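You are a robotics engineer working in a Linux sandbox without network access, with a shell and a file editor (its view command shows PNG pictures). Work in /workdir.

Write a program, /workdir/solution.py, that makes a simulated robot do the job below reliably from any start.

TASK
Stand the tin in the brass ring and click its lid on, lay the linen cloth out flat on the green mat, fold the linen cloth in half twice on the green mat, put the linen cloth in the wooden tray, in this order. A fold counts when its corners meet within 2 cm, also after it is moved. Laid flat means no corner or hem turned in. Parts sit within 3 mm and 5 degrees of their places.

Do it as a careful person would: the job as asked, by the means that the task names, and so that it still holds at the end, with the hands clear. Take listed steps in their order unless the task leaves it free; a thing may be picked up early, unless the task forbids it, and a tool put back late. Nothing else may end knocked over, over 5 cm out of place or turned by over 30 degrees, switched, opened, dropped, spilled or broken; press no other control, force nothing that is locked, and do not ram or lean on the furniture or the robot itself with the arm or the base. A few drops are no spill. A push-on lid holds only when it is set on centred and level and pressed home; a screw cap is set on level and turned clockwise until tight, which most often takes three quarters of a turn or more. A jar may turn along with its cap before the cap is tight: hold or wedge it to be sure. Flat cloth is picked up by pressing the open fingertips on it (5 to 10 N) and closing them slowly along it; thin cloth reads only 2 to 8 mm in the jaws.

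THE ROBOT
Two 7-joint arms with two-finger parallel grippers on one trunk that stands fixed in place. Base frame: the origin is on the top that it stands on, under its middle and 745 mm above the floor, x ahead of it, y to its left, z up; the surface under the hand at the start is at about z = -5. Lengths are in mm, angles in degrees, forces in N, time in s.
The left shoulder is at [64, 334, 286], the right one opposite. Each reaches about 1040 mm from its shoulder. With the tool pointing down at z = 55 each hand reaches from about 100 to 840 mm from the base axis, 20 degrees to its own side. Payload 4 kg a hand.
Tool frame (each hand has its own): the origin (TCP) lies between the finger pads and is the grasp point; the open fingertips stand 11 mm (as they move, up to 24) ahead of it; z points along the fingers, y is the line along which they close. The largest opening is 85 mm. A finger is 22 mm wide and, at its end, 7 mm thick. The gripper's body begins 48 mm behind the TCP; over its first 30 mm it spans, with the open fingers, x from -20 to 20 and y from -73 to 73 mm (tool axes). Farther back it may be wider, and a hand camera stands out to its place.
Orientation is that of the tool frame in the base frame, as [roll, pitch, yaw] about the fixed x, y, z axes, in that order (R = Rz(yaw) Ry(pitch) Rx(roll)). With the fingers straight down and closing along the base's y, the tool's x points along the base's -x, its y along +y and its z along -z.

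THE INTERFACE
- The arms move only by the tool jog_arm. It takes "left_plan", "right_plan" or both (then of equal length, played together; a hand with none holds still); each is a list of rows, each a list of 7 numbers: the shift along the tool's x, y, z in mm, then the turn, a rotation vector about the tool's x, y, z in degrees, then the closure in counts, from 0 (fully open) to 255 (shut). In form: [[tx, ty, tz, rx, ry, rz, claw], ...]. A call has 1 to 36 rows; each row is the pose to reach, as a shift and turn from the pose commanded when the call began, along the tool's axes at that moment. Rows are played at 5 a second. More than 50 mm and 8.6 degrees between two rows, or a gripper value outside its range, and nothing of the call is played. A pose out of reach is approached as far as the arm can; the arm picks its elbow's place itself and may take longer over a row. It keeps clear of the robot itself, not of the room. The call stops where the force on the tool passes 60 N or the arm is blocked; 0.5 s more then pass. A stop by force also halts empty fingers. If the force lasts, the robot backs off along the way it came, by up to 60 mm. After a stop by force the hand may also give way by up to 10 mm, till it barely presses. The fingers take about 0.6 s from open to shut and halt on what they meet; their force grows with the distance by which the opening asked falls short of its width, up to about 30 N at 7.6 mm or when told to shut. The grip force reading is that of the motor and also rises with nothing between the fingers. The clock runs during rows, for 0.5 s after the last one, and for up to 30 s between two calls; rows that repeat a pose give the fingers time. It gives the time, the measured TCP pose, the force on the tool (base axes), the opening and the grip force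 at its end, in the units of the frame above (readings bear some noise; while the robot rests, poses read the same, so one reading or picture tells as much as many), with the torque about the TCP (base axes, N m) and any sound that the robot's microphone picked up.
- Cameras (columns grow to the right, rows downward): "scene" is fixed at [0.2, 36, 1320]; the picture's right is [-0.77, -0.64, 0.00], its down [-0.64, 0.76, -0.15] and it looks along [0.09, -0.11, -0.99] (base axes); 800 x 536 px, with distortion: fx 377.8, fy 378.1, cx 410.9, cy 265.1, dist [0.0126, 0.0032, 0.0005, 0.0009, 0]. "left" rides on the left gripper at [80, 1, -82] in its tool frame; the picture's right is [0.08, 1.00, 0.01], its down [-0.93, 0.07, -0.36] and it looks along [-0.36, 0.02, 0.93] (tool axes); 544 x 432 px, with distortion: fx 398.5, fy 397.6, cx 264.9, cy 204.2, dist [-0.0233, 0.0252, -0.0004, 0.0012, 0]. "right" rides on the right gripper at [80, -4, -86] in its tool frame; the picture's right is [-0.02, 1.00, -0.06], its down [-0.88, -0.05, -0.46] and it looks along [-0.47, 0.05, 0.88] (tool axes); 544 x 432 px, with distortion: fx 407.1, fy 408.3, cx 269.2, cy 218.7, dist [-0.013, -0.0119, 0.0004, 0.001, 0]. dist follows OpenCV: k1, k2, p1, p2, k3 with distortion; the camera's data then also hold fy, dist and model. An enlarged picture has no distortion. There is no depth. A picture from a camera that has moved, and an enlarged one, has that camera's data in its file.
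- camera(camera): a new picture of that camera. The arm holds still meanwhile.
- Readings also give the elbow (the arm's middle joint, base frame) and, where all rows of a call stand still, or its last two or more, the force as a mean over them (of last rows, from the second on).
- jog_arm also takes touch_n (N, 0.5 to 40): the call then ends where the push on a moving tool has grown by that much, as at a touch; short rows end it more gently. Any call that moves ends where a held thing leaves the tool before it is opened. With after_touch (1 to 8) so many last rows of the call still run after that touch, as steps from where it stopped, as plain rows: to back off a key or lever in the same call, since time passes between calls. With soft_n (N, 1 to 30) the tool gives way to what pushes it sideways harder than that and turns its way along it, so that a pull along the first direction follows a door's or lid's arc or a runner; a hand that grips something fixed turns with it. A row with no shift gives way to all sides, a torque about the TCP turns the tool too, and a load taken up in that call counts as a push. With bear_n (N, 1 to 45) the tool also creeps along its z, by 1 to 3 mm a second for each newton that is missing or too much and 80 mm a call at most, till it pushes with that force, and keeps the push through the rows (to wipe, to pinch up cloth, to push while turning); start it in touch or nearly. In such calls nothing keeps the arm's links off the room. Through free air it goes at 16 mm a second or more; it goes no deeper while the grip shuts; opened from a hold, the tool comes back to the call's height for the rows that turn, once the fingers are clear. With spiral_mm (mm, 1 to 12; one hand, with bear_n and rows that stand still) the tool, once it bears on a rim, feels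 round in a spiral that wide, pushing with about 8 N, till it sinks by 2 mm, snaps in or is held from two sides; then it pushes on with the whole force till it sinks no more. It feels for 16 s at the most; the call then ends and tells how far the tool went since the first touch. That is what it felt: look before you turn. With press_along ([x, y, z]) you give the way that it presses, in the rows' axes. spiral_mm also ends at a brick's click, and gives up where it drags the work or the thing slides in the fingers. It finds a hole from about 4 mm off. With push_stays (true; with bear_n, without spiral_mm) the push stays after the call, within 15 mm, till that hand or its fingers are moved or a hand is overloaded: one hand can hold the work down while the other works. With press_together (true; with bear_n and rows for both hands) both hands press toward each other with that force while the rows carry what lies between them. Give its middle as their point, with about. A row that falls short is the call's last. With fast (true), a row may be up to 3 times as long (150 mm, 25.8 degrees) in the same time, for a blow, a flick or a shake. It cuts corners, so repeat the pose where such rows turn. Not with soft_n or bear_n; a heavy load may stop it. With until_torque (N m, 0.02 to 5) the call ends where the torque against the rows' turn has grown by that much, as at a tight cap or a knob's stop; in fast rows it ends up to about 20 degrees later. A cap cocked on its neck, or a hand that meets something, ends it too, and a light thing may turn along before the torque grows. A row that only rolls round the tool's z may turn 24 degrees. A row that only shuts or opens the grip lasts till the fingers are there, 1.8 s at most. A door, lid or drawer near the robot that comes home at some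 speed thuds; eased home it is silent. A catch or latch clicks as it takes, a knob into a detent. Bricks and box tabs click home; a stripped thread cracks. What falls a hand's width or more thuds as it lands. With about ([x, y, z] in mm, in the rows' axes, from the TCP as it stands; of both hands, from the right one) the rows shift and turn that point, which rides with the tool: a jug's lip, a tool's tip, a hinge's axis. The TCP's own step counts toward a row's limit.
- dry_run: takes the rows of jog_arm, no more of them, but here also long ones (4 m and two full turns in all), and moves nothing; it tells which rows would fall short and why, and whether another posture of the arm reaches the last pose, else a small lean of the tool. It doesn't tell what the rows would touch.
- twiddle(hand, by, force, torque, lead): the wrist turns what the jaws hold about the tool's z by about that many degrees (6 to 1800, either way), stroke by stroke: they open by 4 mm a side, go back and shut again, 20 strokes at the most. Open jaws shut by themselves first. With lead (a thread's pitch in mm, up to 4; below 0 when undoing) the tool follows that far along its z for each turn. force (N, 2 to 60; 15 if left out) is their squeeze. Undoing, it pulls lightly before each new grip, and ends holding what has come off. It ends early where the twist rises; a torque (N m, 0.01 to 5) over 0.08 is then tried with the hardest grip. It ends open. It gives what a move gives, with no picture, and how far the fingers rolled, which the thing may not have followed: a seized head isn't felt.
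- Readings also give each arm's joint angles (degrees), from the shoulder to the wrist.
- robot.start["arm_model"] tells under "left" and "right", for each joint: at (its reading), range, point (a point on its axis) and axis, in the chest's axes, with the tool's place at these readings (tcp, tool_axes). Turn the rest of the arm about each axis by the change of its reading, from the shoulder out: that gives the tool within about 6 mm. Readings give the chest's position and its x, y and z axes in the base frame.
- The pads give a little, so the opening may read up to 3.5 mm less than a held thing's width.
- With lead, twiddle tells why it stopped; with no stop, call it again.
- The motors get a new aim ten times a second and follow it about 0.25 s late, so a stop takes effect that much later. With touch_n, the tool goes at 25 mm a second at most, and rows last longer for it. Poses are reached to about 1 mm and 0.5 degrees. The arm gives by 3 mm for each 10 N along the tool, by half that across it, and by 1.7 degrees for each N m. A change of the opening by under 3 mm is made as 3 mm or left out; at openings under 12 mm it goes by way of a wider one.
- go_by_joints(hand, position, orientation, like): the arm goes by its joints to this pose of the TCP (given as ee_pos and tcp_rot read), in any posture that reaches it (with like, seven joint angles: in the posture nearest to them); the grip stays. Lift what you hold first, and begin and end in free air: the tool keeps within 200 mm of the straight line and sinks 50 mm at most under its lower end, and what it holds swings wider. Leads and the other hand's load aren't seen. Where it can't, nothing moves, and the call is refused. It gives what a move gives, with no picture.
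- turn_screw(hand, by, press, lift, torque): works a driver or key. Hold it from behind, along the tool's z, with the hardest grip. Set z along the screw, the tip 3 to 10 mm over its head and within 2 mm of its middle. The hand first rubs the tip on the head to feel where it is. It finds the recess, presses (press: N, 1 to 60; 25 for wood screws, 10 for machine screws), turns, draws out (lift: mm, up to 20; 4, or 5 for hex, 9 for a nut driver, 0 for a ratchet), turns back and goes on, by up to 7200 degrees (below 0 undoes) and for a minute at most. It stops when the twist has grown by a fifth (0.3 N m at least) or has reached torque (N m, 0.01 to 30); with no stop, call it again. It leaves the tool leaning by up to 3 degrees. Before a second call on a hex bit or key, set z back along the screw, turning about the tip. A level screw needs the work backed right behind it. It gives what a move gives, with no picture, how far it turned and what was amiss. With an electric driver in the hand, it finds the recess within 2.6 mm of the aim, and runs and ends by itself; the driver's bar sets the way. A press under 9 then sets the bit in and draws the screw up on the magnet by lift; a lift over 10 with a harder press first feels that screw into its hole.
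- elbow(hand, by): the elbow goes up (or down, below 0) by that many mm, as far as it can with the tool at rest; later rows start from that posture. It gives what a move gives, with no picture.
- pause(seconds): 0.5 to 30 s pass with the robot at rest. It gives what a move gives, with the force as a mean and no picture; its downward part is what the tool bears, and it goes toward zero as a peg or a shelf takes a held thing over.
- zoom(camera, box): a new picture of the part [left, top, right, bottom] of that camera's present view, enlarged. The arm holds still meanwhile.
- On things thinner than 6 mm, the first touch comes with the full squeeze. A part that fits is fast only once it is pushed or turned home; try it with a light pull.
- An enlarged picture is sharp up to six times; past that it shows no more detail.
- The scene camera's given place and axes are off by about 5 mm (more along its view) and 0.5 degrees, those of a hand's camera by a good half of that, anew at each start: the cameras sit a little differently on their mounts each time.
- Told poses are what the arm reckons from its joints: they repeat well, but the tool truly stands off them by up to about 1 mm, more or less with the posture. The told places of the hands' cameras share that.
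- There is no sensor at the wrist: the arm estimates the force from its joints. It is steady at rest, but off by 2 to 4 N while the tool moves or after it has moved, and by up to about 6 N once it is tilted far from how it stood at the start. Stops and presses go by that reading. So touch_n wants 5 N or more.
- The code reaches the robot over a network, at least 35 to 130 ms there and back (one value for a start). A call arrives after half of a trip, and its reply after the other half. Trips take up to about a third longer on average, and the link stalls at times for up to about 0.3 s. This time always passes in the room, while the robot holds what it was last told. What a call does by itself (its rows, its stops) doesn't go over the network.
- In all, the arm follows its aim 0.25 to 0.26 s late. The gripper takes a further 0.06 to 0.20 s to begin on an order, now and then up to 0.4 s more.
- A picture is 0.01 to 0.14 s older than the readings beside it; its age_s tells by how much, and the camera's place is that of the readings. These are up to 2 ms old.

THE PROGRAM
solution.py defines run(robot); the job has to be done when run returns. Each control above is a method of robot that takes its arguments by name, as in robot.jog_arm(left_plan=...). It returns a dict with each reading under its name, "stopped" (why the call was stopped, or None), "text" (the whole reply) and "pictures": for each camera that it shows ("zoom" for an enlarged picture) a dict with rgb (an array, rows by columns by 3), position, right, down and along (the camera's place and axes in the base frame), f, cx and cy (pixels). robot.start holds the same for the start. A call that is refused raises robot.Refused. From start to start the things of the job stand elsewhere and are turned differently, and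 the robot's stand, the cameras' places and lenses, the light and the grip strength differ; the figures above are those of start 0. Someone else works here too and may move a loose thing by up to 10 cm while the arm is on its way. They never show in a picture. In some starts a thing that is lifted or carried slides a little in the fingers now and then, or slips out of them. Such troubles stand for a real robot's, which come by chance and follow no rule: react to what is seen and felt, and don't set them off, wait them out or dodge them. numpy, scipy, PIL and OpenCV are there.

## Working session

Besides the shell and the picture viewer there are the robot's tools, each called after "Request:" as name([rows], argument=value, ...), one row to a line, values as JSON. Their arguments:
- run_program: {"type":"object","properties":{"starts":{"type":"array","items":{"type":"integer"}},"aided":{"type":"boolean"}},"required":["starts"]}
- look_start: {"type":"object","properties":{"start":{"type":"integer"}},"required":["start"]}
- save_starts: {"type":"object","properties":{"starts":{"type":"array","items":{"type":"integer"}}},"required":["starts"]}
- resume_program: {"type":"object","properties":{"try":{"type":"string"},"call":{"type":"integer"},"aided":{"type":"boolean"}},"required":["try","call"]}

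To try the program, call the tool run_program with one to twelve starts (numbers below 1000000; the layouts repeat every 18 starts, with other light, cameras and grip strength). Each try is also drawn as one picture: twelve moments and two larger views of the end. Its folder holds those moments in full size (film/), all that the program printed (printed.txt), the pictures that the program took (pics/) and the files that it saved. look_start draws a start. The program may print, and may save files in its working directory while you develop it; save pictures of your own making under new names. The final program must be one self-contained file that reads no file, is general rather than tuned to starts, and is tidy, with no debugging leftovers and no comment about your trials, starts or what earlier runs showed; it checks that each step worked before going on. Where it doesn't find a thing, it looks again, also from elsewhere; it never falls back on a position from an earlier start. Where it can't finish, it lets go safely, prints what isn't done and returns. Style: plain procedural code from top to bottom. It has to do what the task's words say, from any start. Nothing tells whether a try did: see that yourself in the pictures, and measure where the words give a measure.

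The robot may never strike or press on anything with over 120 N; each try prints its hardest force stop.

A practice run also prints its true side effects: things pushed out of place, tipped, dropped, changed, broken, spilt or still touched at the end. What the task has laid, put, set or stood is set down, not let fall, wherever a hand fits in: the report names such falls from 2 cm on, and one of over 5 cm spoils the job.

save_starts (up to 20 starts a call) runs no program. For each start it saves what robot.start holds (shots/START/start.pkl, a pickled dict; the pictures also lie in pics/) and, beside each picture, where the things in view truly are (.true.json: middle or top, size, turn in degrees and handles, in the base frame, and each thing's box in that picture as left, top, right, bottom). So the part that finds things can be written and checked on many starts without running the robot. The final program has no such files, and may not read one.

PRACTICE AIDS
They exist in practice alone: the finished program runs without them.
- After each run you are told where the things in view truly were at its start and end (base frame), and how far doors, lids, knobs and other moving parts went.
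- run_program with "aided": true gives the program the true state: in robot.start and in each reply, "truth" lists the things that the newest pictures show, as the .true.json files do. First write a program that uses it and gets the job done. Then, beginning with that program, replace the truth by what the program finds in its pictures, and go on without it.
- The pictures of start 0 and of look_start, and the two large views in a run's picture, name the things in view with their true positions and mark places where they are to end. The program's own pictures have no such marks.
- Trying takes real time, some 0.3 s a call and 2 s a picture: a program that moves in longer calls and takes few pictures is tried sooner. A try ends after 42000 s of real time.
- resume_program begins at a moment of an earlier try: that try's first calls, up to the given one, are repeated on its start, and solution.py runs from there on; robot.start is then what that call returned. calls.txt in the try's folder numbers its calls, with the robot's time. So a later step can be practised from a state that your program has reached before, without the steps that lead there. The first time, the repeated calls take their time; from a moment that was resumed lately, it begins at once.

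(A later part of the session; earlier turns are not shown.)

```bash
cd /workdir && wc -l src/*.py && cat src/a_core.py src/b_vision.py
```

```text
  269 src/a_core.py
  262 src/b_vision.py
  259 src/c_tin.py
  164 src/d_clothsee.py
  414 src/e_cloth.py
  287 src/f_fold.py
   23 src/y_run.py
   70 src/z_dev.py
 1748 total
"""Stand the tin in the ring and click its lid on, spread the cloth, fold it twice and lay it in the tray.

A pose is an array [x, y, z, yaw, lean x, lean y, claw] in the base frame. The lean is the way and the
angle by which the fingers point off the vertical; the jaws close across the direction of the yaw.
On the table, `u` runs along the mat away from the tray and `v` across it toward its free front edge.
"""
from itertools import permutations, product

import cv2
import numpy as np
from scipy import ndimage
from scipy.optimize import least_squares
from scipy.spatial.transform import Rotation

HANDS = ('left', 'right')
FOOT = {'left': np.array([60., 330.]), 'right': np.array([60., -330.])}
SHOULDER_Z, UPPER_ARM, FOREARM, WRIST_TO_TCP = 286., 421., 314.5, 309.5

S = {}  # what is known at present about the robot and the table


class GiveUp(Exception):
    """A step could not be brought to its end."""


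class Mishap(Exception):
    """The cloth slipped or came to lie badly, so that the work on it has to begin again."""


# ---------------------------------------------------------------- geometry

def length(v):
    return float(np.linalg.norm(v))


def unit(v):
    return np.asarray(v, float) / (length(v) + 1e-12)


def heading(v):
    return float(np.degrees(np.arctan2(v[1], v[0])))


def way(angle):
    return np.stack([np.cos(np.radians(angle)), np.sin(np.radians(angle))], -1)


def wrap(angle, period=360.):
    return (angle + period / 2) % period - period / 2


def cross(a, b):
    return a[..., 0] * b[..., 1] - a[..., 1] * b[..., 0]


def lifted(xy, z):
    xy = np.asarray(xy, float)
    return np.concatenate([xy, np.full(xy.shape[:-1] + (1,), z)], -1)


def spot(along, out):
    """The point that lies `along` the mat and `out` beyond its front edge."""
    return S['u'] * along + S['v'] * (S['front'] + out)


def tool_axes(q):
    turn = Rotation.from_rotvec([q[5], -q[4], 0], degrees=True) * Rotation.from_euler('z', q[3], degrees=True)
    return turn.as_matrix() @ np.diag([-1., 1., -1.])


def yaw_and_lean(axes):
    z = axes[:, 2]
    lean = unit(z[:2]) * np.degrees(np.arctan2(length(z[:2]), -z[2]))
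    upright = Rotation.from_rotvec([lean[1], -lean[0], 0], degrees=True).as_matrix().T @ axes
    return heading(-upright[:, 0]), lean


def claw(opening):
    return float(np.clip((85 - opening) * 3, 0, 255))


def tip_ahead(opening):
    """How far the fingertips stand ahead of the TCP."""
    return float(np.interp(opening, [0, 20, 35, 50, 70, 85], [23.9, 23.7, 22.6, 20.6, 16.3, 11]))


def tip_pose(xy, height, yaw, opening, lean=(0, 0)):
    """The pose with the fingertips round xy and their lowest edge at this height over the mat."""
    q = np.array([0, 0, 0, yaw, *lean, claw(opening)], float)
    axes = tool_axes(q)
    z = S['z0'] + height + 11 * abs(axes[2, 0]) + (opening / 2 + 7) * abs(axes[2, 1])
    q[:3] = lifted(xy, z) - axes[:, 2] * tip_ahead(opening)
    return q


def tip_place(q):
    return (q[:3] + tool_axes(q)[:, 2] * tip_ahead(85 - q[6] / 3))[:2]


def wrist(q):
    return q[:3] - WRIST_TO_TCP * tool_axes(q)[:, 2]


def middle_yaw(hand, xy):
    """The yaw at which the last joint is in the middle of its range."""
    return heading(np.asarray(xy[:2]) - FOOT[hand]) + 180


def posture(hand, q):
    """The joint angles for a pose with the elbow straight up, or None if it is out of reach."""
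    w = wrist(q) - lifted(FOOT[hand], SHOULDER_Z)
    a, b, d = UPPER_ARM, FOREARM, length(w)
    if not a - b < d < a + b:
        return None
    elbow = 180 - np.degrees(np.arccos((a * a + b * b - d * d) / (2 * a * b)))
    shoulder = np.degrees(np.arctan2(length(w[:2]), w[2]) - np.arccos((a * a + d * d - b * b) / (2 * a * d)))
    forearm = Rotation.from_euler('ZY', [heading(w), shoulder + elbow], degrees=True)
    rest = forearm.inv() * Rotation.from_matrix(tool_axes(q) @ np.diag([-1, -1, 1]))
    j5, j6, j7 = rest.as_euler('ZYZ', degrees=True)
    side = -1 if hand == 'left' else 1
    return np.array([side * heading(w), shoulder, 0, elbow, -side * j5, j6, -side * j7])


def in_reach(hand, q):
    j = posture(hand, q)
    return (j is not None and j[1] > -20 and 18 < j[3] < 142 and 8 < j[5] < 113 and abs(j[4]) < 150
            and abs(j[6]) < 168 and abs(q[3] - middle_yaw(hand, wrist(q))) < 185)


def hold_pose(hand, xy, height, yaw, opening=0, lean=(0, 0)):
    """Like tip_pose, leaning toward the arm's foot or away from it as far as the reach asks."""
    outward = unit(xy - FOOT[hand])
    for slant in sorted(range(-25, 41), key=abs):
        q = tip_pose(xy, height, yaw, opening, lean + outward * slant)
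        joints = posture(hand, q)
        if joints is not None and 24 < joints[3] < 140 and joints[5] < 111:
            break
    return q


def raised(hand, q, height=115):
    """A pose within reach that has the fingertips straight above those of q."""
    return hold_pose(hand, tip_place(q), height, q[3], 85 - q[6] / 3, q[4:6])


# ---------------------------------------------------------------- moving the arms

def pose(hand):
    """The measured pose, with the yaw unwound by the last joint and the claw as last ordered."""
    reply = S['reply']
    place = np.array(reply[hand + '_ee_pos'], float)
    axes = Rotation.from_euler('xyz', reply[hand + '_tcp_rot'], degrees=True).as_matrix()
    yaw, lean = yaw_and_lean(axes)
    joints = reply[hand + '_joint angles']
    wound = (joints[6] + wrap(joints[4]) * np.cos(np.radians(joints[5]))) * (1 if hand == 'left' else -1)
    guess = middle_yaw(hand, place - WRIST_TO_TCP * axes[:, 2]) - wound
    return np.array([*place, guess + wrap(yaw - guess), *lean, S['claw'][hand]])


def opening(hand):
    return S['reply'][hand + '_width']


def changed(q, xy=None, height=None, rise=0, opening=None):
    """A copy of a pose, or of a hand's present pose, with some of its parts changed."""
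    q = pose(q) if isinstance(q, str) else q.copy()
    if xy is not None:
        q[:2] = xy
    if height is not None:
        q[2] = S['z0'] + height
    if opening is not None:
        q[6] = claw(opening)
    q[2] += rise
    return q


def play(paths, **options):
    """Play a list of poses for one hand or both, a pose a row. Returns why it stopped early, or None."""
    count = max(map(len, paths.values()))
    begin = {hand: changed(hand, rise=-S['pressed'][hand]) for hand in paths}
    for first in range(0, count, 36):
        plans = {}
        for hand, path in paths.items():
            part = [path[min(k, len(path) - 1)] for k in range(first, min(count, first + 36))]
            back = tool_axes(begin[hand]).T
            plans[hand + '_plan'] = [
                np.r_[back @ (q - begin[hand])[:3],
                      Rotation.from_matrix(back @ tool_axes(q)).as_rotvec(degrees=True),
                      np.clip(q[6], 0, 255)].tolist() for q in part]
            begin[hand] = part[-1]
            S['claw'][hand] = part[-1][6]
        S['reply'] = S['robot'].jog_arm(**plans, **options)
        log_reply()
        stopped = S['reply']['stopped']
        S['heard'] += str(S['reply'].get('heard', ''))
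        for hand in paths:
            short = pose(hand)[2] - begin[hand][2]
            S['pressed'][hand] = short if .4 < short < 15 and not stopped and 'bear_n' not in options else 0
        if stopped:
            return stopped
    return None


def in_step(targets, step, turn):
    """Rows through the way points, such that the hands pass their way points together."""
    now = {hand: changed(hand, rise=-S['pressed'][hand]) for hand in targets[0]}
    paths = {hand: [] for hand in now}
    for target in targets:
        shifts = {hand: target[hand] - now[hand] for hand in now}
        rows = max(max(length(d[:3]) / step, (abs(d[3]) + length(d[4:6])) / turn) for d in shifts.values())
        rows = int(rows) + 1
        for hand in now:
            paths[hand] += [now[hand] + shifts[hand] * (k + 1) / rows for k in range(rows)]
        now = target
    return paths


def move(hand, *points, step=35, **options):
    return play(in_step([{hand: q} for q in points], step, 7), **options)


def carry(targets, step=30):
    """Move through way points ({hand: pose} each) with rounded corners and gentle starts and stops."""
    paths = in_step(targets, step, 7)
    for hand, path in paths.items():
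        padded = np.array([changed(hand, rise=-S['pressed'][hand])] * 4 + path + [path[-1]] * 4)
        paths[hand] = [padded[k:k + 5].mean(0) for k in range(len(padded) - 4)]
    if play(paths):
        raise Mishap('a move with the cloth was stopped')


def rise(hand):
    for _ in range(2):
        if pose(hand)[2] < S['z0'] + 115:
            move(hand, raised(hand, pose(hand)))


def jump(hand, q):
    """Take an empty hand through free air to a pose, in the arm's standard posture."""
    joints = posture(hand, q)
    if joints is None:
        raise GiveUp('a pose is out of the %s arm\'s reach' % hand)
    if abs(joints[4]) > 100:
        joints[4:] = wrap(joints[4] + 180), -joints[5], wrap(joints[6] + 180)
    rise(hand)
    angles = Rotation.from_matrix(tool_axes(q)).as_euler('xyz', degrees=True)
    try:
        S['reply'] = S['robot'].go_by_joints(hand=hand, position=q[:3].tolist(), orientation=angles.tolist(),
                                             like=joints.tolist())
        log_reply()
    except S['robot'].Refused:
        log('   refused', hand, q.round(), sys.exc_info()[1])
        move(hand, q)
    if abs(S['claw'][hand] - q[6]) > 1:
        play({hand: [np.r_[pose(hand)[:6], q[6]]]})


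def touch_down(hand, q, beyond=8, force=5):
    """Go down onto the pose, and a little beyond it, until something is felt."""
    return move(hand, changed(q, rise=-beyond), step=2, touch_n=force) is not None


def park(hand):
    xy = np.array([450., 400.]) if hand == 'left' else FOOT[hand] + way(heading(-S['u']) + 25) * 470
    middle = middle_yaw(hand, xy)
    if length(pose(hand)[:2] - xy) > 30:
        jump(hand, np.array([*xy, 230, np.clip(pose(hand)[3], middle - 90, middle + 90), 0, 0, 0]))


# ---------------------------------------------------------------- pictures

def reframed(picture, origin, axes):
    """The picture with its camera's place and axes carried out of the frame given."""
    turned = {key: axes @ picture[key] for key in ('right', 'down', 'along')}
    return dict(picture, position=origin + axes @ picture['position'], **turned)


def with_mount_error(shot, error):
    """A hand camera's picture, with the camera shifted and turned on its bracket."""
    axes = tool_axes(shot['pose'])
    turn = Rotation.from_rotvec(axes @ error[3:], degrees=True).as_matrix()
    return reframed(shot, shot['position'] + axes @ error[:3] - turn @ shot['position'], turn)


def snap(hand='right'):
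    """A new picture from a hand's camera."""
    reply = S['robot'].camera(camera=hand)
    shot = with_mount_error(dict(reply['pictures'][hand], pose=pose(hand)), S['mount error'] * (hand == 'right'))
    log_shot(shot, reply)
    return shot


def view_pose(xy, height, yaw):
    """A pose of the right hand whose camera looks at xy from about straight above, or None."""
    mount = S['mount']
    ray = unit(mount['along'] - .12 * mount['down'])
    q = np.array([0, 0, 0, yaw, 0, 0, 0.])
    aim = tool_axes(q) @ ray
    upright = -unit(aim[:2]) * np.degrees(np.arccos(-aim[2]))
    for slant in (0, 4, -4, 8, -8, 12, -12, 16, -16, 20, -20, 25, -25, 30):
        q[4:6] = upright + unit(xy - FOOT['right']) * slant
        aim = tool_axes(q) @ ray
        q[:3] = lifted(xy, S['z0']) + aim * height / aim[2] - tool_axes(q) @ mount['position']
        if in_reach('right', q):
            return q
    return None


def look_at(xy, height, turn=0):
    """Take the right hand's camera over xy, its picture's top toward the mat's front, and take a picture."""
    for extra in (0, -20, 20, -45, 45, -90):
        q = view_pose(xy, height, heading(-S['v']) % 360 + turn + extra)
        if q is not None:
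            if length((pose('right') - q)[:6]) > 3 or S['claw']['right']:
                jump('right', q)
            return snap()
    raise GiveUp('the camera cannot be taken to where it has to look')


def project(picture, points):
    d = np.asarray(points, float) - picture['position']
    depth = np.maximum(d @ picture['along'], 1)
    x, y = d @ picture['right'] / depth, d @ picture['down'] / depth
    if picture.get('dist') is not None:
        k1, k2, p1, p2, k3 = picture['dist']
        r = np.minimum(x * x + y * y, 3)
        grown = 1 + k1 * r + k2 * r * r + k3 * r ** 3
        x, y = x * grown + 2 * p1 * x * y + p2 * (r + 2 * x * x), y * grown + p1 * (r + 2 * y * y) + 2 * p2 * x * y
    return np.stack([picture['cx'] + picture['f'] * x, picture['cy'] + picture.get('fy', picture['f']) * y], -1)


def sample(picture, xy, z):
    """The logarithm of the colours at a 2D array of points on a level plane, and which of them are in view."""
    pixels = np.float32(project(picture, lifted(xy, z)))
    seen = ((pixels > 1) & (pixels < np.array(picture['rgb'].shape[1::-1]) - 2)).all(-1)
    rgb = cv2.remap(np.float32(picture['rgb']), pixels, None, cv2.INTER_LINEAR, borderMode=cv2.BORDER_REPLICATE)
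    return np.log(rgb + 8), seen


def shadow(picture, points, z):
    """Where points appear on the level plane z."""
    eye, points = np.asarray(picture['position']), np.asarray(points, float)
    return (eye + (points - eye) * ((eye[2] - z) / np.maximum(eye[2] - points[..., 2], 20))[..., None])[..., :2]


def covered(view, points):
    """The cells of a plan view inside the convex hull of these points."""
    cells = np.clip((np.asarray(points) - view['grid'][0, 0]) / view['step'], -9000, 9000)
    mask = np.zeros(view['seen'].shape, np.uint8)
    return cv2.fillConvexPoly(mask, cv2.convexHull(np.int32(np.round(cells))), 1) > 0


def cells(view, points):
    ij = np.int32(np.round((np.asarray(points) - view['grid'][0, 0]) / view['step']))
    ij = np.clip(ij, 0, len(view['grid']) - 1)
    return ij[..., 1], ij[..., 0]


def plan_view(picture, middle, half, z, step=1):
    """The picture redrawn as seen from straight above, with its own hand's fingers counted as not seen."""
    ticks = np.arange(-half, half + 1, step, dtype=float)
    grid = np.stack(np.meshgrid(ticks, ticks), -1) + middle
    colour, seen = sample(picture, grid, z)
    view = dict(picture=picture, grid=grid, step=step, z=z, colour=blur(colour, .8), seen=seen)
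    if 'pose' in picture:
        q = picture['pose']
        for side in (-1, 1):
            finger = np.array([[x, side * y, d] for x in (-15, 15) for y in (39, 66) for d in (-50, 14)])
            view['seen'] &= ~covered(view, shadow(picture, q[:3] + finger @ tool_axes(q).T, z))
    return view


def blur(image, sigma):
    return cv2.GaussianBlur(np.float32(image), (0, 0), sigma)


def grown(mask, by):
    """The mask widened by so many cells, or narrowed if that is below zero."""
    if by < 0:
        return ~grown(~mask, -by)
    return cv2.distanceTransform(np.uint8(~mask), cv2.DIST_L2, 5) <= by


def largest(mask):
    count, labels, stats, _ = cv2.connectedComponentsWithStats(np.uint8(mask))
    return labels == 1 + np.argmax(stats[1:, cv2.CC_STAT_AREA]) if count > 1 else mask


def outline(view, mask):
    """The outline of a mask, anticlockwise, with a point at every step."""
    points = max(cv2.findContours(np.uint8(mask), cv2.RETR_EXTERNAL, cv2.CHAIN_APPROX_NONE)[0], key=len)[:, 0]
    if cv2.contourArea(points, True) < 0:
        points = points[::-1]
    points = ndimage.gaussian_filter1d(np.float64(points), 1.2, axis=0, mode='wrap')
    points = np.vstack([points, points[:1]])
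    run = np.r_[0, np.cumsum(np.linalg.norm(np.diff(points, axis=0), axis=1))]
    even = np.stack([np.interp(np.arange(run[-1]), run, points[:, k]) for k in (0, 1)], -1)
    return view['grid'][0, 0] + even * view['step']


def fit_rectangle(points, angles, slack):
    """The rectangle whose sides run through most outline points: (middle, angle, size, share of points on it)."""
    middle, best = (points.min(0) + points.max(0)) / 2, None
    for angle in angles:
        sides, share = [], 0
        for normal in way(angle + np.array([0, 180, 90, 270])):
            reach = (points - middle) @ normal
            votes = ndimage.gaussian_filter1d(np.float64(np.bincount(np.int32(reach[reach > 10] + .5))), slack,
                                              mode='constant')
            sides.append(np.argmax(votes))
            share += votes.max() * 2.5 * slack / len(points)
        if best is None or share > best[3]:
            shift = way(angle) * (sides[0] - sides[1]) / 2 + way(angle + 90) * (sides[2] - sides[3]) / 2
            best = middle + shift, angle, np.array([sides[0] + sides[1], sides[2] + sides[3]], float), share
    return best


def corners_of(middle, angle, size):
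    halves = np.array([[1, 1], [-1, 1], [-1, -1], [1, -1]]) * size / 2
    return middle + halves @ way(np.array([angle, angle + 90]))


# ---------------------------------------------------------------- the mat, the tray and the round things

GREEN = np.float32([-.65, 1, -.35])

MAT_SIZE = np.array([960, 680])
TRAY_FLOOR, TRAY_RIM, TRAY_WALL = 6, 24, 6.5

# For each round thing: the usual height of its top over the mat and the mix of colours in which it stands out.
ROUND = {'ring': (18, [-1, 2, 0]), 'tin': (36, [0, 1, 0]), 'lid': (18, [1, -1.7, .7]), 'lid on the tin': (40, [1, -1.7, .7])}


def find_round(name, picture):
    """Where a round thing appears at its usual height: (xy, radius), or None."""
    height, mix = ROUND[name]
    z = S['z0'] + height
    middle = shadow(picture, picture['position'] + picture['along'] * 100, z)
    view = plan_view(picture, middle, int(min(.9 * (picture['position'][2] - z), 380)), z, 1.5)
    image = view['colour'] @ np.float32(mix)

    def around(radius):
        return np.array([np.roll(image, -np.int32(np.round(d[::-1] * radius / 1.5)), (0, 1))
                         for d in way(np.arange(0, 360, 22.5))])

    best = 0
    inside = grown(view['seen'], -20)
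    for radius in (27, 29.5, 32, 34.5) if name == 'ring' else (24.5, 27, 29.5):
        if name == 'ring':
            steps = around(radius) - np.maximum(around(radius - 6), around(radius + 6))
        else:
            steps = (np.minimum(around(radius - 5), around(radius - 9) + .2)
                     - np.maximum(around(radius + 5), around(radius + 13)))
        score = np.sort(steps, 0)[2:7].mean(0) * inside
        if score.max() > best:
            best, xy, found = score.max(), view['grid'][np.unravel_index(score.argmax(), score.shape)], radius
    log('    round', name, round(float(best), 2))
    return fit_circle(name, picture, xy, found) if best > .18 else None


def fit_circle(name, picture, xy, radius):
    """Fit the ring's bright top, the tin's rim or the circle that is printed on the lid."""
    rays = way(np.arange(0, 360, 5.))
    share, sigma, order = {'ring': (1, 25, 2), 'tin': (1, 7, 1)}.get(name, (.85, 7, 2))
    radius *= share
    for span in (4, .8):
        radii = radius + np.arange(-18, 18, .1)
        colour, _ = sample(picture, xy + rays[:, None] * radii[:, None], S['z0'] + ROUND[name][0])
        profile = colour @ ROUND['ring'][1] if name == 'ring' else colour[..., 1]
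        answer = -ndimage.gaussian_filter1d(profile - profile.mean(), sigma, axis=1, order=order, truncate=5)
        answer = np.sqrt(np.maximum(answer, 0))
        ticks = np.linspace(-span, span, 17)
        trials = np.stack(np.meshgrid(ticks, ticks, ticks), -1).reshape(-1, 3)
        columns = np.int32(180.5 + 10 * (trials[:, :2] @ rays.T + trials[:, 2:]))
        best = trials[answer[np.arange(len(rays)), columns].sum(1).argmax()]
        xy, radius = xy + best[:2], radius + best[2]
    return xy, radius / share


def find_mat(picture, share):
    """The direction of the green mat's long sides and the points of the mat that are in view, or None."""
    view = plan_view(picture, np.array([150., -50.]), 900, S['z0'], 3)
    green = view['colour'][..., 1] - view['colour'][..., 0]
    near = view['seen'] & (np.linalg.norm(view['grid'] - [150, -50], axis=-1) < 200)
    mat, rest = np.percentile(green[near], 60), np.percentile(green[view['seen']], 45)
    glaring = view['colour'][..., 0] > np.log(252)
    mask = grown(grown(view['seen'] & ~glaring & (green > rest + share * (mat - rest)), -4), 4)
    mask &= largest(grown(mask, 12))
    if mat - rest < .08 or mask.sum() * view['step'] ** 2 < 150000:
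        return None
    angle = fit_rectangle(outline(view, grown(grown(mask, 20), -20)), np.arange(0, 90, .5), 4)[1]
    points = view['grid'][mask]
    angle = max(angle, angle + 90, key=lambda a: np.std(points @ way(a)))
    size = np.ptp(np.percentile(points @ way(np.array([angle, angle + 90])).T, [.3, 99.7], axis=0), axis=0)
    return (angle, points) if np.abs(size / MAT_SIZE - .98).max() < .07 else None


def find_mat_edge(picture, point, outward):
    """The exact line of one of the mat's edges near a guess: a point on it and its outward direction."""
    along, out = np.arange(-260, 261, 4.)[:, None, None], np.arange(-45, 46.)
    best = -1
    for angle in heading(outward) + np.arange(-2, 2.1, .25):
        colour, seen = sample(picture, point + along * way(angle + 90) + out[:, None] * way(angle), S['z0'])
        drop = -ndimage.gaussian_filter1d(colour[..., 1] - colour[..., 0], 1.5, axis=1, order=1)
        drop = (np.clip(drop, -.1, .1) * seen).sum(0)
        if drop.max() > best:
            best, line = drop.max(), (point + out[drop.argmax()] * way(angle), way(angle))
    return line


def find_tray(picture, ring):
    """The rectangle of the tray's rim: the patch of wood in which the ring stands."""
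    view = plan_view(picture, ring, 340, S['z0'] + TRAY_RIM)
    tint = view['colour'] @ np.float32([[1, 0], [-1, 1], [0, -1]])
    away = np.linalg.norm(view['grid'] - ring, axis=-1)
    wood = np.median(tint[(away > 40) & (away < 60)], axis=0)
    mask = view['seen'] & (np.linalg.norm((tint - wood) * [1, .6], axis=-1) < .16)
    mask |= view['seen'] & (tint[..., 0] > wood[0])
    mask = largest(grown(grown(ndimage.binary_fill_holes(grown(mask, 2) | (away < 38)), -52), 50))
    if mask.sum() < 30000:
        return None
    middle, angle, size, share = fit_rectangle(outline(view, mask), np.arange(0, 90, .5), 1.5)
    if size[0] < size[1]:
        angle, size = angle + 90, size[::-1]
    if way(angle) @ (middle - ring) < 0:
        angle += 180
    log('    tray', middle.round(), angle, size, round(share, 2), round(size[0] / 2 - way(angle) @ (middle - ring)))
    ring_to_end = size[0] / 2 - way(angle) @ (middle - ring)
    return (middle, angle, size) if 30 < ring_to_end < 56 and 1.2 < size[0] / size[1] < 1.42 else None
```

```bash
cd /workdir && cat src/c_tin.py src/y_run.py src/z_dev.py dev/guard.py
```

```text
# ---------------------------------------------------------------- getting to know the table

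def survey_mat():
    """Find the mat with the scene camera and feel for its height."""
    park('left')
    for aside in (0, 25, -25):
        picture = S['robot'].camera(camera='scene')['pictures']['scene']
        found = find_mat(picture, .6) or find_mat(picture, .8) or find_mat(picture, .4)
        if found:
            break
        jump('right', np.array([*FOOT['right'] + way(aside) * 460, 300, 180 + aside, 0, 0, 0]))
    else:
        raise GiveUp('the green mat was not found')
    angle, points = found
    S['v'] = way(wrap(angle + 90, 180))
    S['u'] = way(heading(S['v']) + 90)
    S['back'], S['front'] = np.percentile(points @ S['v'], [.3, 99.7])
    S['end'], S['far end'] = np.percentile(points @ S['u'], [.3, 99.7])
    bare = spot(S['end'] + 300, -200)
    q = tip_pose(bare, 0, middle_yaw('right', bare), 0)
    jump('right', changed(q, height=150))
    move('right', changed(q, rise=40), changed(q, rise=22), step=25)
    if not touch_down('right', q, beyond=25):
        raise GiveUp('the mat was not felt')
    S['z0'] = pose('right')[2] - tip_ahead(0)
    log('mat', heading(S['u']), S['front'], S['end'], S['z0'])


def search(name, guesses):
    """Look for a round thing at the places given, and then all over the table's reachable part."""
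    elsewhere = [spot(S['end'] + along, out) for along in (-50, 250, -250) for out in (-130, -380)]
    for xy in list(guesses) + elsewhere:
        found = find_round(name, look_at(xy, 420))
        if found is not None:
            return found[0]
    raise GiveUp('the %s was not found' % name)


def locate(name, guess):
    """The middle and the radius of a round thing, measured from close above it."""
    for _ in range(4):
        found = find_round(name, look_at(guess, 230))
        if found is not None and length(found[0] - guess) < 15:
            log('  at', name, *found); log_truth('wax tin', 'tin lid')
            return found
        guess = search(name, [guess]) if found is None else found[0]
    raise GiveUp('the %s could not be made out' % name)


def calibrate_camera():
    """Find how the right hand's camera sits on its bracket from views of the ring and the lid from several sides."""
    for _ in range(3):
        ring = search('ring', [])
        sights = []
        for height, turn, aside in ((520, 0, 80), (230, 0, 60), (230, -90, 0), (230, -180, 60), (420, -180, 80)):
            shot = look_at(ring + S['u'] * aside, height, turn)
            sights += [(shot, k, found[0]) for k, name in enumerate(('ring', 'lid'))
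                       if (found := find_round(name, shot)) is not None]
        z = S['z0'] + ROUND['ring'][0]
        start = [np.median([xy for _, k, xy in sights if k == n] or [ring], axis=0) for n in (0, 1)]
        sights = [(shot, k, xy) for shot, k, xy in sights if length(xy - start[k]) < 25]

        def misfit(x):
            places = x[6:].reshape(2, 3)
            off = [(project(with_mount_error(shot, x[:6]), places[k]) - project(shot, lifted(xy, z)))
                   * (shot['position'][2] - z) / shot['f'] / .5 for shot, k, xy in sights]
            return np.concatenate([*off, x[:3] / 3, x[3:6] / .3, (places[:, 2] - z) / 2])

        fit = least_squares(misfit, np.r_[np.zeros(6), lifted(start, z).ravel()], loss='soft_l1')
        fit = least_squares(misfit, fit.x, loss='cauchy', f_scale=2)
        log('calibration', len(sights), fit.x[:6].round(2).tolist(), fit.x[6:], fit.fun[:-8] / 2)
        if len(sights) >= 5 and np.percentile(np.abs(fit.fun), 90) < 4:
            S['mount error'] = fit.x[:6]
            break
    S['ring'] = ring


def survey_tray(mark):
    """Measure the tray and its large bay, going by the round thing that marks the ring's place."""
    for height, turn in ((420, 0), (460, -30), (380, -90), (420, 30), (500, 0)):
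        shot = look_at(S['ring'] + S['u'] * 105, height, turn)
        ring = find_round(mark, shot)
        tray = None if ring is None else find_tray(shot, ring[0])
        if tray is not None:
            middle, angle, size = tray
            small_bay = 2 * (size[0] / 2 - way(angle) @ (middle - ring[0])) - TRAY_WALL
            S['ring'], S['tray'] = ring[0], tray
            S['bay'] = middle + way(angle) * small_bay / 2, angle, size - [small_bay, 0] - 2 * TRAY_WALL
            log('bay', *S['bay'], truth('wooden tray', 'top'))
            return
        S['ring'] = search(mark, [S['ring']])
    raise GiveUp('the tray was not found')


def survey_edges():
    """Measure the mat's front edge and its end with the hand camera."""
    tray_end = (corners_of(*S['tray']) @ S['u']).max()
    edge, end = spot(tray_end + 200, 0), spot(S['end'], -450)
    edge, S['v'] = find_mat_edge(look_at(edge - S['v'] * 120, 480), edge, S['v'])
    S['u'] = way(heading(S['v']) + 90)
    end = find_mat_edge(look_at(end + S['v'] * 90, 480), end, -S['u'])[0]
    S['front'], S['end'] = edge @ S['v'], end @ S['u']
    log('mat', heading(S['u']), S['front'], S['end'], S['z0'])


def feel_table_edge():
    """Feel with the left hand how far the table reaches beyond the mat."""
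    q = hold_pose('left', spot(S['work'], 62), -12, heading(S['u']) + 90)
    jump('left', changed(q, height=135))
    move('left', q)
    felt = move('left', changed(q, q[:2] - S['v'] * 70), step=2, touch_n=5)
    edge = tip_place(pose('left')) @ S['v'] - 11
    move('left', q, changed(q, height=135))
    if not felt:
        raise GiveUp('the table\'s edge was not felt')
    log('NOTE edge %.0f' % (edge - S['front']))
    if edge < S['front'] + 5:
        S['front'] = edge - 11
    S['table edge'] = edge - S['front']


# ---------------------------------------------------------------- the tin and its lid

def tray_walls():
    """Points along the tray's walls and its divider."""
    points = []
    for box in (corners_of(*S['tray']), corners_of(*S['bay'])):
        points += [np.linspace(a, b, 60) for a, b in zip(box, np.roll(box, 1, 0))]
    return np.concatenate(points)


def plan_transfer(xy, radius, obstacles):
    """Poses to take a round thing and to hold it level over the ring, with room for the fingers at both."""
    gap = 2 * radius + 16
    options = []
    for tilt in range(-24, 25, 2):
        for end_yaw in S['tray'][1] + 180 * np.arange(-2, 3):
            ends = [tip_pose(S['ring'], height, end_yaw, 2 * radius, way(end_yaw) * tilt) for height in (15, 130)]
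            if not all(in_reach('right', q) and posture('right', q)[3] > 28 for q in ends):
                continue
            for turn in range(-90, 91, 10):
                yaw = end_yaw + turn
                if not all(in_reach('right', tip_pose(xy, height, yaw, gap, way(yaw) * tilt)) for height in (0, 130)):
                    continue
                off = np.abs((obstacles - xy) @ way(np.array([yaw, yaw + 90])).T) - [11, gap / 2 + 12]
                room = off.max(1).min()
                options.append((abs(tilt) + abs(turn) / 10 + 3 * max(6 - room, 0) + abs(end_yaw - 180) / 60,
                                yaw, end_yaw, tilt))
    if not options:
        raise GiveUp('the ring is out of reach')
    return (gap, *min(options)[1:])


def press(force, **options):
    q = pose('right')
    play({'right': [q] * 8}, bear_n=force, press_along=(tool_axes(q).T @ [0, 0, -1]).tolist(), **options)


def pick_round(name, xy, radius, plan, grip_height, floor):
    """Grip a round thing so high above its foot; where `floor` is None, feel for what it stands on."""
    gap, yaw, _, tilt = plan
    down = tip_pose(xy, floor or 0, yaw, gap, way(yaw) * tilt)
    jump('right', changed(down, rise=115, opening=85))
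    move('right', changed(down, rise=55, opening=85))
    still = find_round(name, snap())
    if still is None or length(still[0] - xy) > 7:
        log('moved', still)
        return False
    if move('right', changed(down, rise=42), changed(down, rise=13), step=5, touch_n=12):
        return False
    if floor is None:
        touch_down('right', down)
        floor = pose('right')[2] - down[2]
    grip = tip_pose(xy, floor + grip_height, yaw, 2 * radius, way(yaw) * tilt)
    play({'right': [changed(grip, opening=w) for w in (gap, gap, 2 * radius + 6, 2 * radius, 2 * radius - 12)]})
    log_hand('gripped %.1f' % floor, 'right')
    return abs(opening('right') - 2 * radius) < 7


def seat_round(radius, plan, grip_height, seat):
    """Carry the held thing to the ring and set it down there. True if it went down to its seat."""
    _, _, yaw, tilt = plan
    home = changed(tip_pose(S['ring'], seat + grip_height, yaw, 2 * radius, way(yaw) * tilt), opening=2 * radius - 12)
    over = changed(home, rise=max(TRAY_RIM + 8 - seat, 16))
    up = changed('right', rise=over[2] - pose('right')[2])
    if move('right', up, up, over, over, changed(home, rise=16), step=20):
        return False
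    touch_down('right', home)
    log_hand('touched %.1f' % (pose('right')[2] - home[2]), 'right')
    if pose('right')[2] - home[2] > 4 and abs(opening('right') - 2 * radius) < 7:
        press(8, spiral_mm=7)
        log_hand('seated %.1f' % (pose('right')[2] - home[2]), 'right')
        S['ring'] = S['ring'] + (pose('right') - home)[:2]
    return pose('right')[2] - home[2] < 4 and abs(opening('right') - 2 * radius) < 7


def take_to_ring(name, xy, radius, obstacles, grip_height, seat):
    """Take a round thing to its seat in the ring. One that is there already is lifted and seated anew."""
    plan = plan_transfer(xy, radius, obstacles)
    log('take', name, *plan)
    floor = seat if length(xy - S['ring']) < 20 else None
    seated = pick_round(name, xy, radius, plan, grip_height, floor) and seat_round(radius, plan, grip_height, seat)
    if S['claw']['right'] > claw(plan[0]) + 1:
        play({'right': [changed('right', opening=w) for w in (2 * radius + 4, plan[0], plan[0])]})
    return seated


def stand_tin_in_ring():
    xy, radius = locate('tin', search('tin', [S['tray'][0]]))
    for attempt in range(8):
        if length(xy - S['ring']) > 60:
            if attempt:
                survey_tray('ring')
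            S['ring'] = locate('ring', S['ring'])[0]
        lid = search('lid', [S['tray'][0]])
        obstacles = np.vstack([tray_walls(), lid + way(np.arange(0, 360, 10)) * (radius + 2)])
        seated = take_to_ring('tin', xy, radius, obstacles, 15, TRAY_FLOOR)
        xy = locate('tin', S['ring'] if seated else xy)[0]
        if seated and length(xy - S['ring']) < 7:
            return
    raise GiveUp('the tin would not go into the ring')


def locate_lid(guess):
    """The lid as (name, middle, radius); the name tells whether it lies on the tin."""
    xy = search('lid', [guess])
    name = 'lid on the tin' if length(xy - S['ring']) < 20 else 'lid'
    return (name, *locate(name, xy))


def press_lid_home(xy, radius, seat):
    """Press on the lid's middle with the shut fingertips, harder and harder. True once it clicks."""
    _, _, yaw, tilt = plan_transfer(xy, radius, tray_walls())
    top = tip_pose(xy, seat + 11, yaw, 0, way(yaw) * tilt)
    jump('right', changed(top, rise=80))
    move('right', changed(top, rise=18))
    touch_down('right', top)
    for force in (15, 30, 45):
        press(force)
        log_hand('pressed %.1f' % (pose('right')[2] - top[2]), 'right')
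        if 'snap' in S['heard']:
            return True
    return False


def click_lid_on():
    S['heard'] = ''
    name, xy, radius = locate_lid(S['tray'][0])
    seat = TRAY_FLOOR + .79 * radius
    for attempt in range(8):
        if attempt and length(xy - S['ring']) > 60 and length(locate('tin', S['ring'])[0] - S['ring']) > 7:
            survey_tray('tin')
        seated = take_to_ring(name, xy, radius, tray_walls(), 1.5, seat)
        name, xy, _ = locate_lid(S['ring'])
        if seated and name == 'lid on the tin' and press_lid_home(xy, radius, seat):
            return
    raise GiveUp('the lid would not click on')


def wake_up(robot):
    S.update({'robot': robot, 'reply': robot.start, 'z0': 0., 'mount error': np.zeros(6), 'heard': '',
              'claw': {hand: claw(robot.start[hand + '_width']) for hand in HANDS},
              'pressed': {hand: 0 for hand in HANDS},
              'dice': np.random.default_rng(0), 'fetches': 0, 'crumpled': []})
    q = pose('right')
    S['mount'] = reframed(robot.start['pictures']['right'], -tool_axes(q).T @ q[:3], tool_axes(q).T)


def run(robot):
    robot = Counted(robot)  # dev
    wake_up(robot)
    survey_mat()
    calibrate_camera()
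    survey_tray('ring')
    survey_edges()
    stand_tin_in_ring()
    click_lid_on()
    survey_tray('lid on the tin')
    S['work'] = max((corners_of(*S['tray']) @ S['u']).max() + 195, FOOT['right'] @ S['u'] - 50)
    log('WORK', S['work'])
    feel_table_edge()
    fold_and_put_away()
import sys, pickle, time, os
_log = open('log.txt', 'a') if not os.environ.get('OFFLINE') else sys.stdout
_t0 = time.time(); LIMIT = 3000
def log(*a):
    if not os.environ.get('QUIET'): print(*[np.round(x, 1).tolist() if isinstance(x, np.ndarray) else round(float(x), 2) if isinstance(x, (float, np.floating)) else x for x in a], file=_log, flush=True)
def log_reply():
    r = S['reply']
    extra = {k: v for k, v in r.items() if not k.startswith(('left_', 'right_', 'chest')) and k not in ('text', 'clock', 'truth', 'pictures') and v and 'joints allow' not in k and not k.startswith('stopped in')}
    if extra and not (len(extra) == 1 and 'as much as was asked' in str(extra)): log('   !', r['clock'], str(extra)[:260])
def log_hand(tag, *hands):
    r = S['reply']
    for h in hands or HANDS:
        log(tag, h[0], 't', r['clock'], 'rt %.0f' % (time.time() - _t0), 'call', S['robot'].calls, pose(h), 'F', r[h + '_ft_force'], 'w', r[h + '_width'], r[h + '_grip_force'], 'J', np.round(r[h + '_joint angles']).astype(int).tolist())
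def log_shot(shot, reply):
    S['n'] = S.get('n', 0) + 1
    S['truth'] = reply.get('truth', [])
    state = {k: v for k, v in S.items() if k not in ('robot', 'mount', 'reply')}
    state['mount'] = {k: v for k, v in S['mount'].items() if k != 'rgb'}; state['reply'] = {k: v for k, v in S['reply'].items() if k != 'pictures'}
    pickle.dump(dict(pic=shot, tag=S.get('tag', ''), S=state, call=S['robot'].calls, last=dict(truth=S['truth'])), open('snap%02d.pkl' % S['n'], 'wb'))
    log('  snap', S['n'], S.get('tag', ''), 'call', S['robot'].calls, 't', S['reply']['clock'])
def log_tag(t): S['tag'] = t
def truth(name, key='centre'):
    for t in S.get('truth', []):
        if t['name'] == name and key in t: return t
def log_truth(*names):
    for n in names:
        t = truth(n)
        if t: log('    TRUE', n, {k: v for k, v in t.items() if k not in ('name', 'box', 'corners')})
class Counted:
    def __init__(self, robot): self.robot = robot; self.calls = 0; self.start = robot.start; self.Refused = robot.Refused
    def __getattr__(self, name):
        def call(**kw):
            self.calls += 1
            if time.time() - _t0 > LIMIT: raise RuntimeError('dev time limit')
            return getattr(self.robot, name)(**kw)
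        return call
def resume(robot, path):
    S.update(pickle.load(open(path, 'rb'))['S']); S['robot'] = Counted(robot); S['n'] = 0
    r = S['reply'] = robot.start if 'left_width' in robot.start else S['robot'].pause(seconds=.5)
    S['claw'] = {h: (255 if r[h + '_width'] < 10 else claw(r[h + '_width'] - 12) if r[h + '_grip_force'] > 10 else claw(round(r[h + '_width']))) for h in HANDS}
    S['pressed'] = {h: 0 for h in HANDS}
def uv(p): return [round(float(np.dot(p[:2], S['u']) - S['work'])), round(float(np.dot(p[:2], S['v']) - S['front']))] + [round(z - S['z0']) for z in p[2:]]
def log_cloth(cloth):
    t = truth('linen cloth')
    if t: log('CLOTH', t['lies_open'], 'top', round(t['top_z'] - S['z0']), [uv(p) for p in t['own_corners']])
    if cloth is not None:
        c, wavy, blunt = four_sides(cloth)
        log('   seen', side_lengths(c).round(), 'wavy %.1f blunt %.1f' % (wavy, blunt.max()), 'hidden', cloth['hidden'].sum(), [uv(p) for p in c])
def log_peek(cam):
    if cam == "scene": return log_zoom(tip_place(pose("left")), 200, 150)
    S['truth'] = S['robot'].camera(camera=cam).get('truth', []); log_cloth(None)
def fake_state(robot, st):
    import json
    T = sum([json.load(open(f'/workdir/shots/{st}/pics/000_{c}.true.json'))['things'] for c in ('scene', 'left', 'right')], [])
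    class R: start = pickle.load(open(f'/workdir/shots/{st}/start.pkl', 'rb'))
    wake_up(R); S['robot'] = Counted(robot); r = S['reply'] = S['robot'].pause(seconds=.5)
    S['claw'] = {h: claw(round(r[h + '_width'])) for h in HANDS}
    m = [t for t in T if t['name'] == 'green mat'][0]; t = T[0]; b = [t for t in T if t['name'] == 'wooden tray' and 'top' in t][0]
    u, v = way(m['yaw']), way(m['yaw'] - 90); c = np.array(m['top'][:2])
    S.update({'u': u, 'v': v, 'front': c @ v + 340, 'back': c @ v - 340, 'end': c @ u - 480, 'far end': c @ u + 480, 'z0': m['top'][2], 'tray': (np.array(t['centre'][:2]), t['yaw'], np.array(t['size'][:2])), 'bay': (np.array(b['top'][:2]), b['yaw'], np.array(b['size']))})
    S['work'] = max((corners_of(*S['tray']) @ S['u']).max() + 195, FOOT['right'] @ S['u'] - 50)
def log_zoom(c, rad=230, z=0):
    if 'scene' not in S: S['scene'] = {k: v for k, v in S['robot'].camera(camera='scene')['pictures']['scene'].items() if k != 'rgb'}
    px = project(S['scene'], circle(c, rad, z)); lo = np.maximum(px.min(0), 0); hi = np.minimum(px.max(0), [800, 536])
    S['truth'] = S['robot'].zoom(camera='scene', box=[int(lo[0]), int(lo[1]), int(hi[0]), int(hi[1])]).get('truth', []); log_cloth(None)
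def log_gap(square):
    t = truth('linen cloth')
    if not t: return None
    P = np.array(t['own_corners']); D = np.linalg.norm(P[:, None] - P, axis=-1)
    return round(D.max()) if square or t['lies_open'] < .35 else round(np.sort(D, 1)[:, 1].max())
_run = run
def run(robot):
    import traceback
    try: _run(robot)
    except Exception: log('CRASH', traceback.format_exc()[-900:])
    log_hand('END')
```

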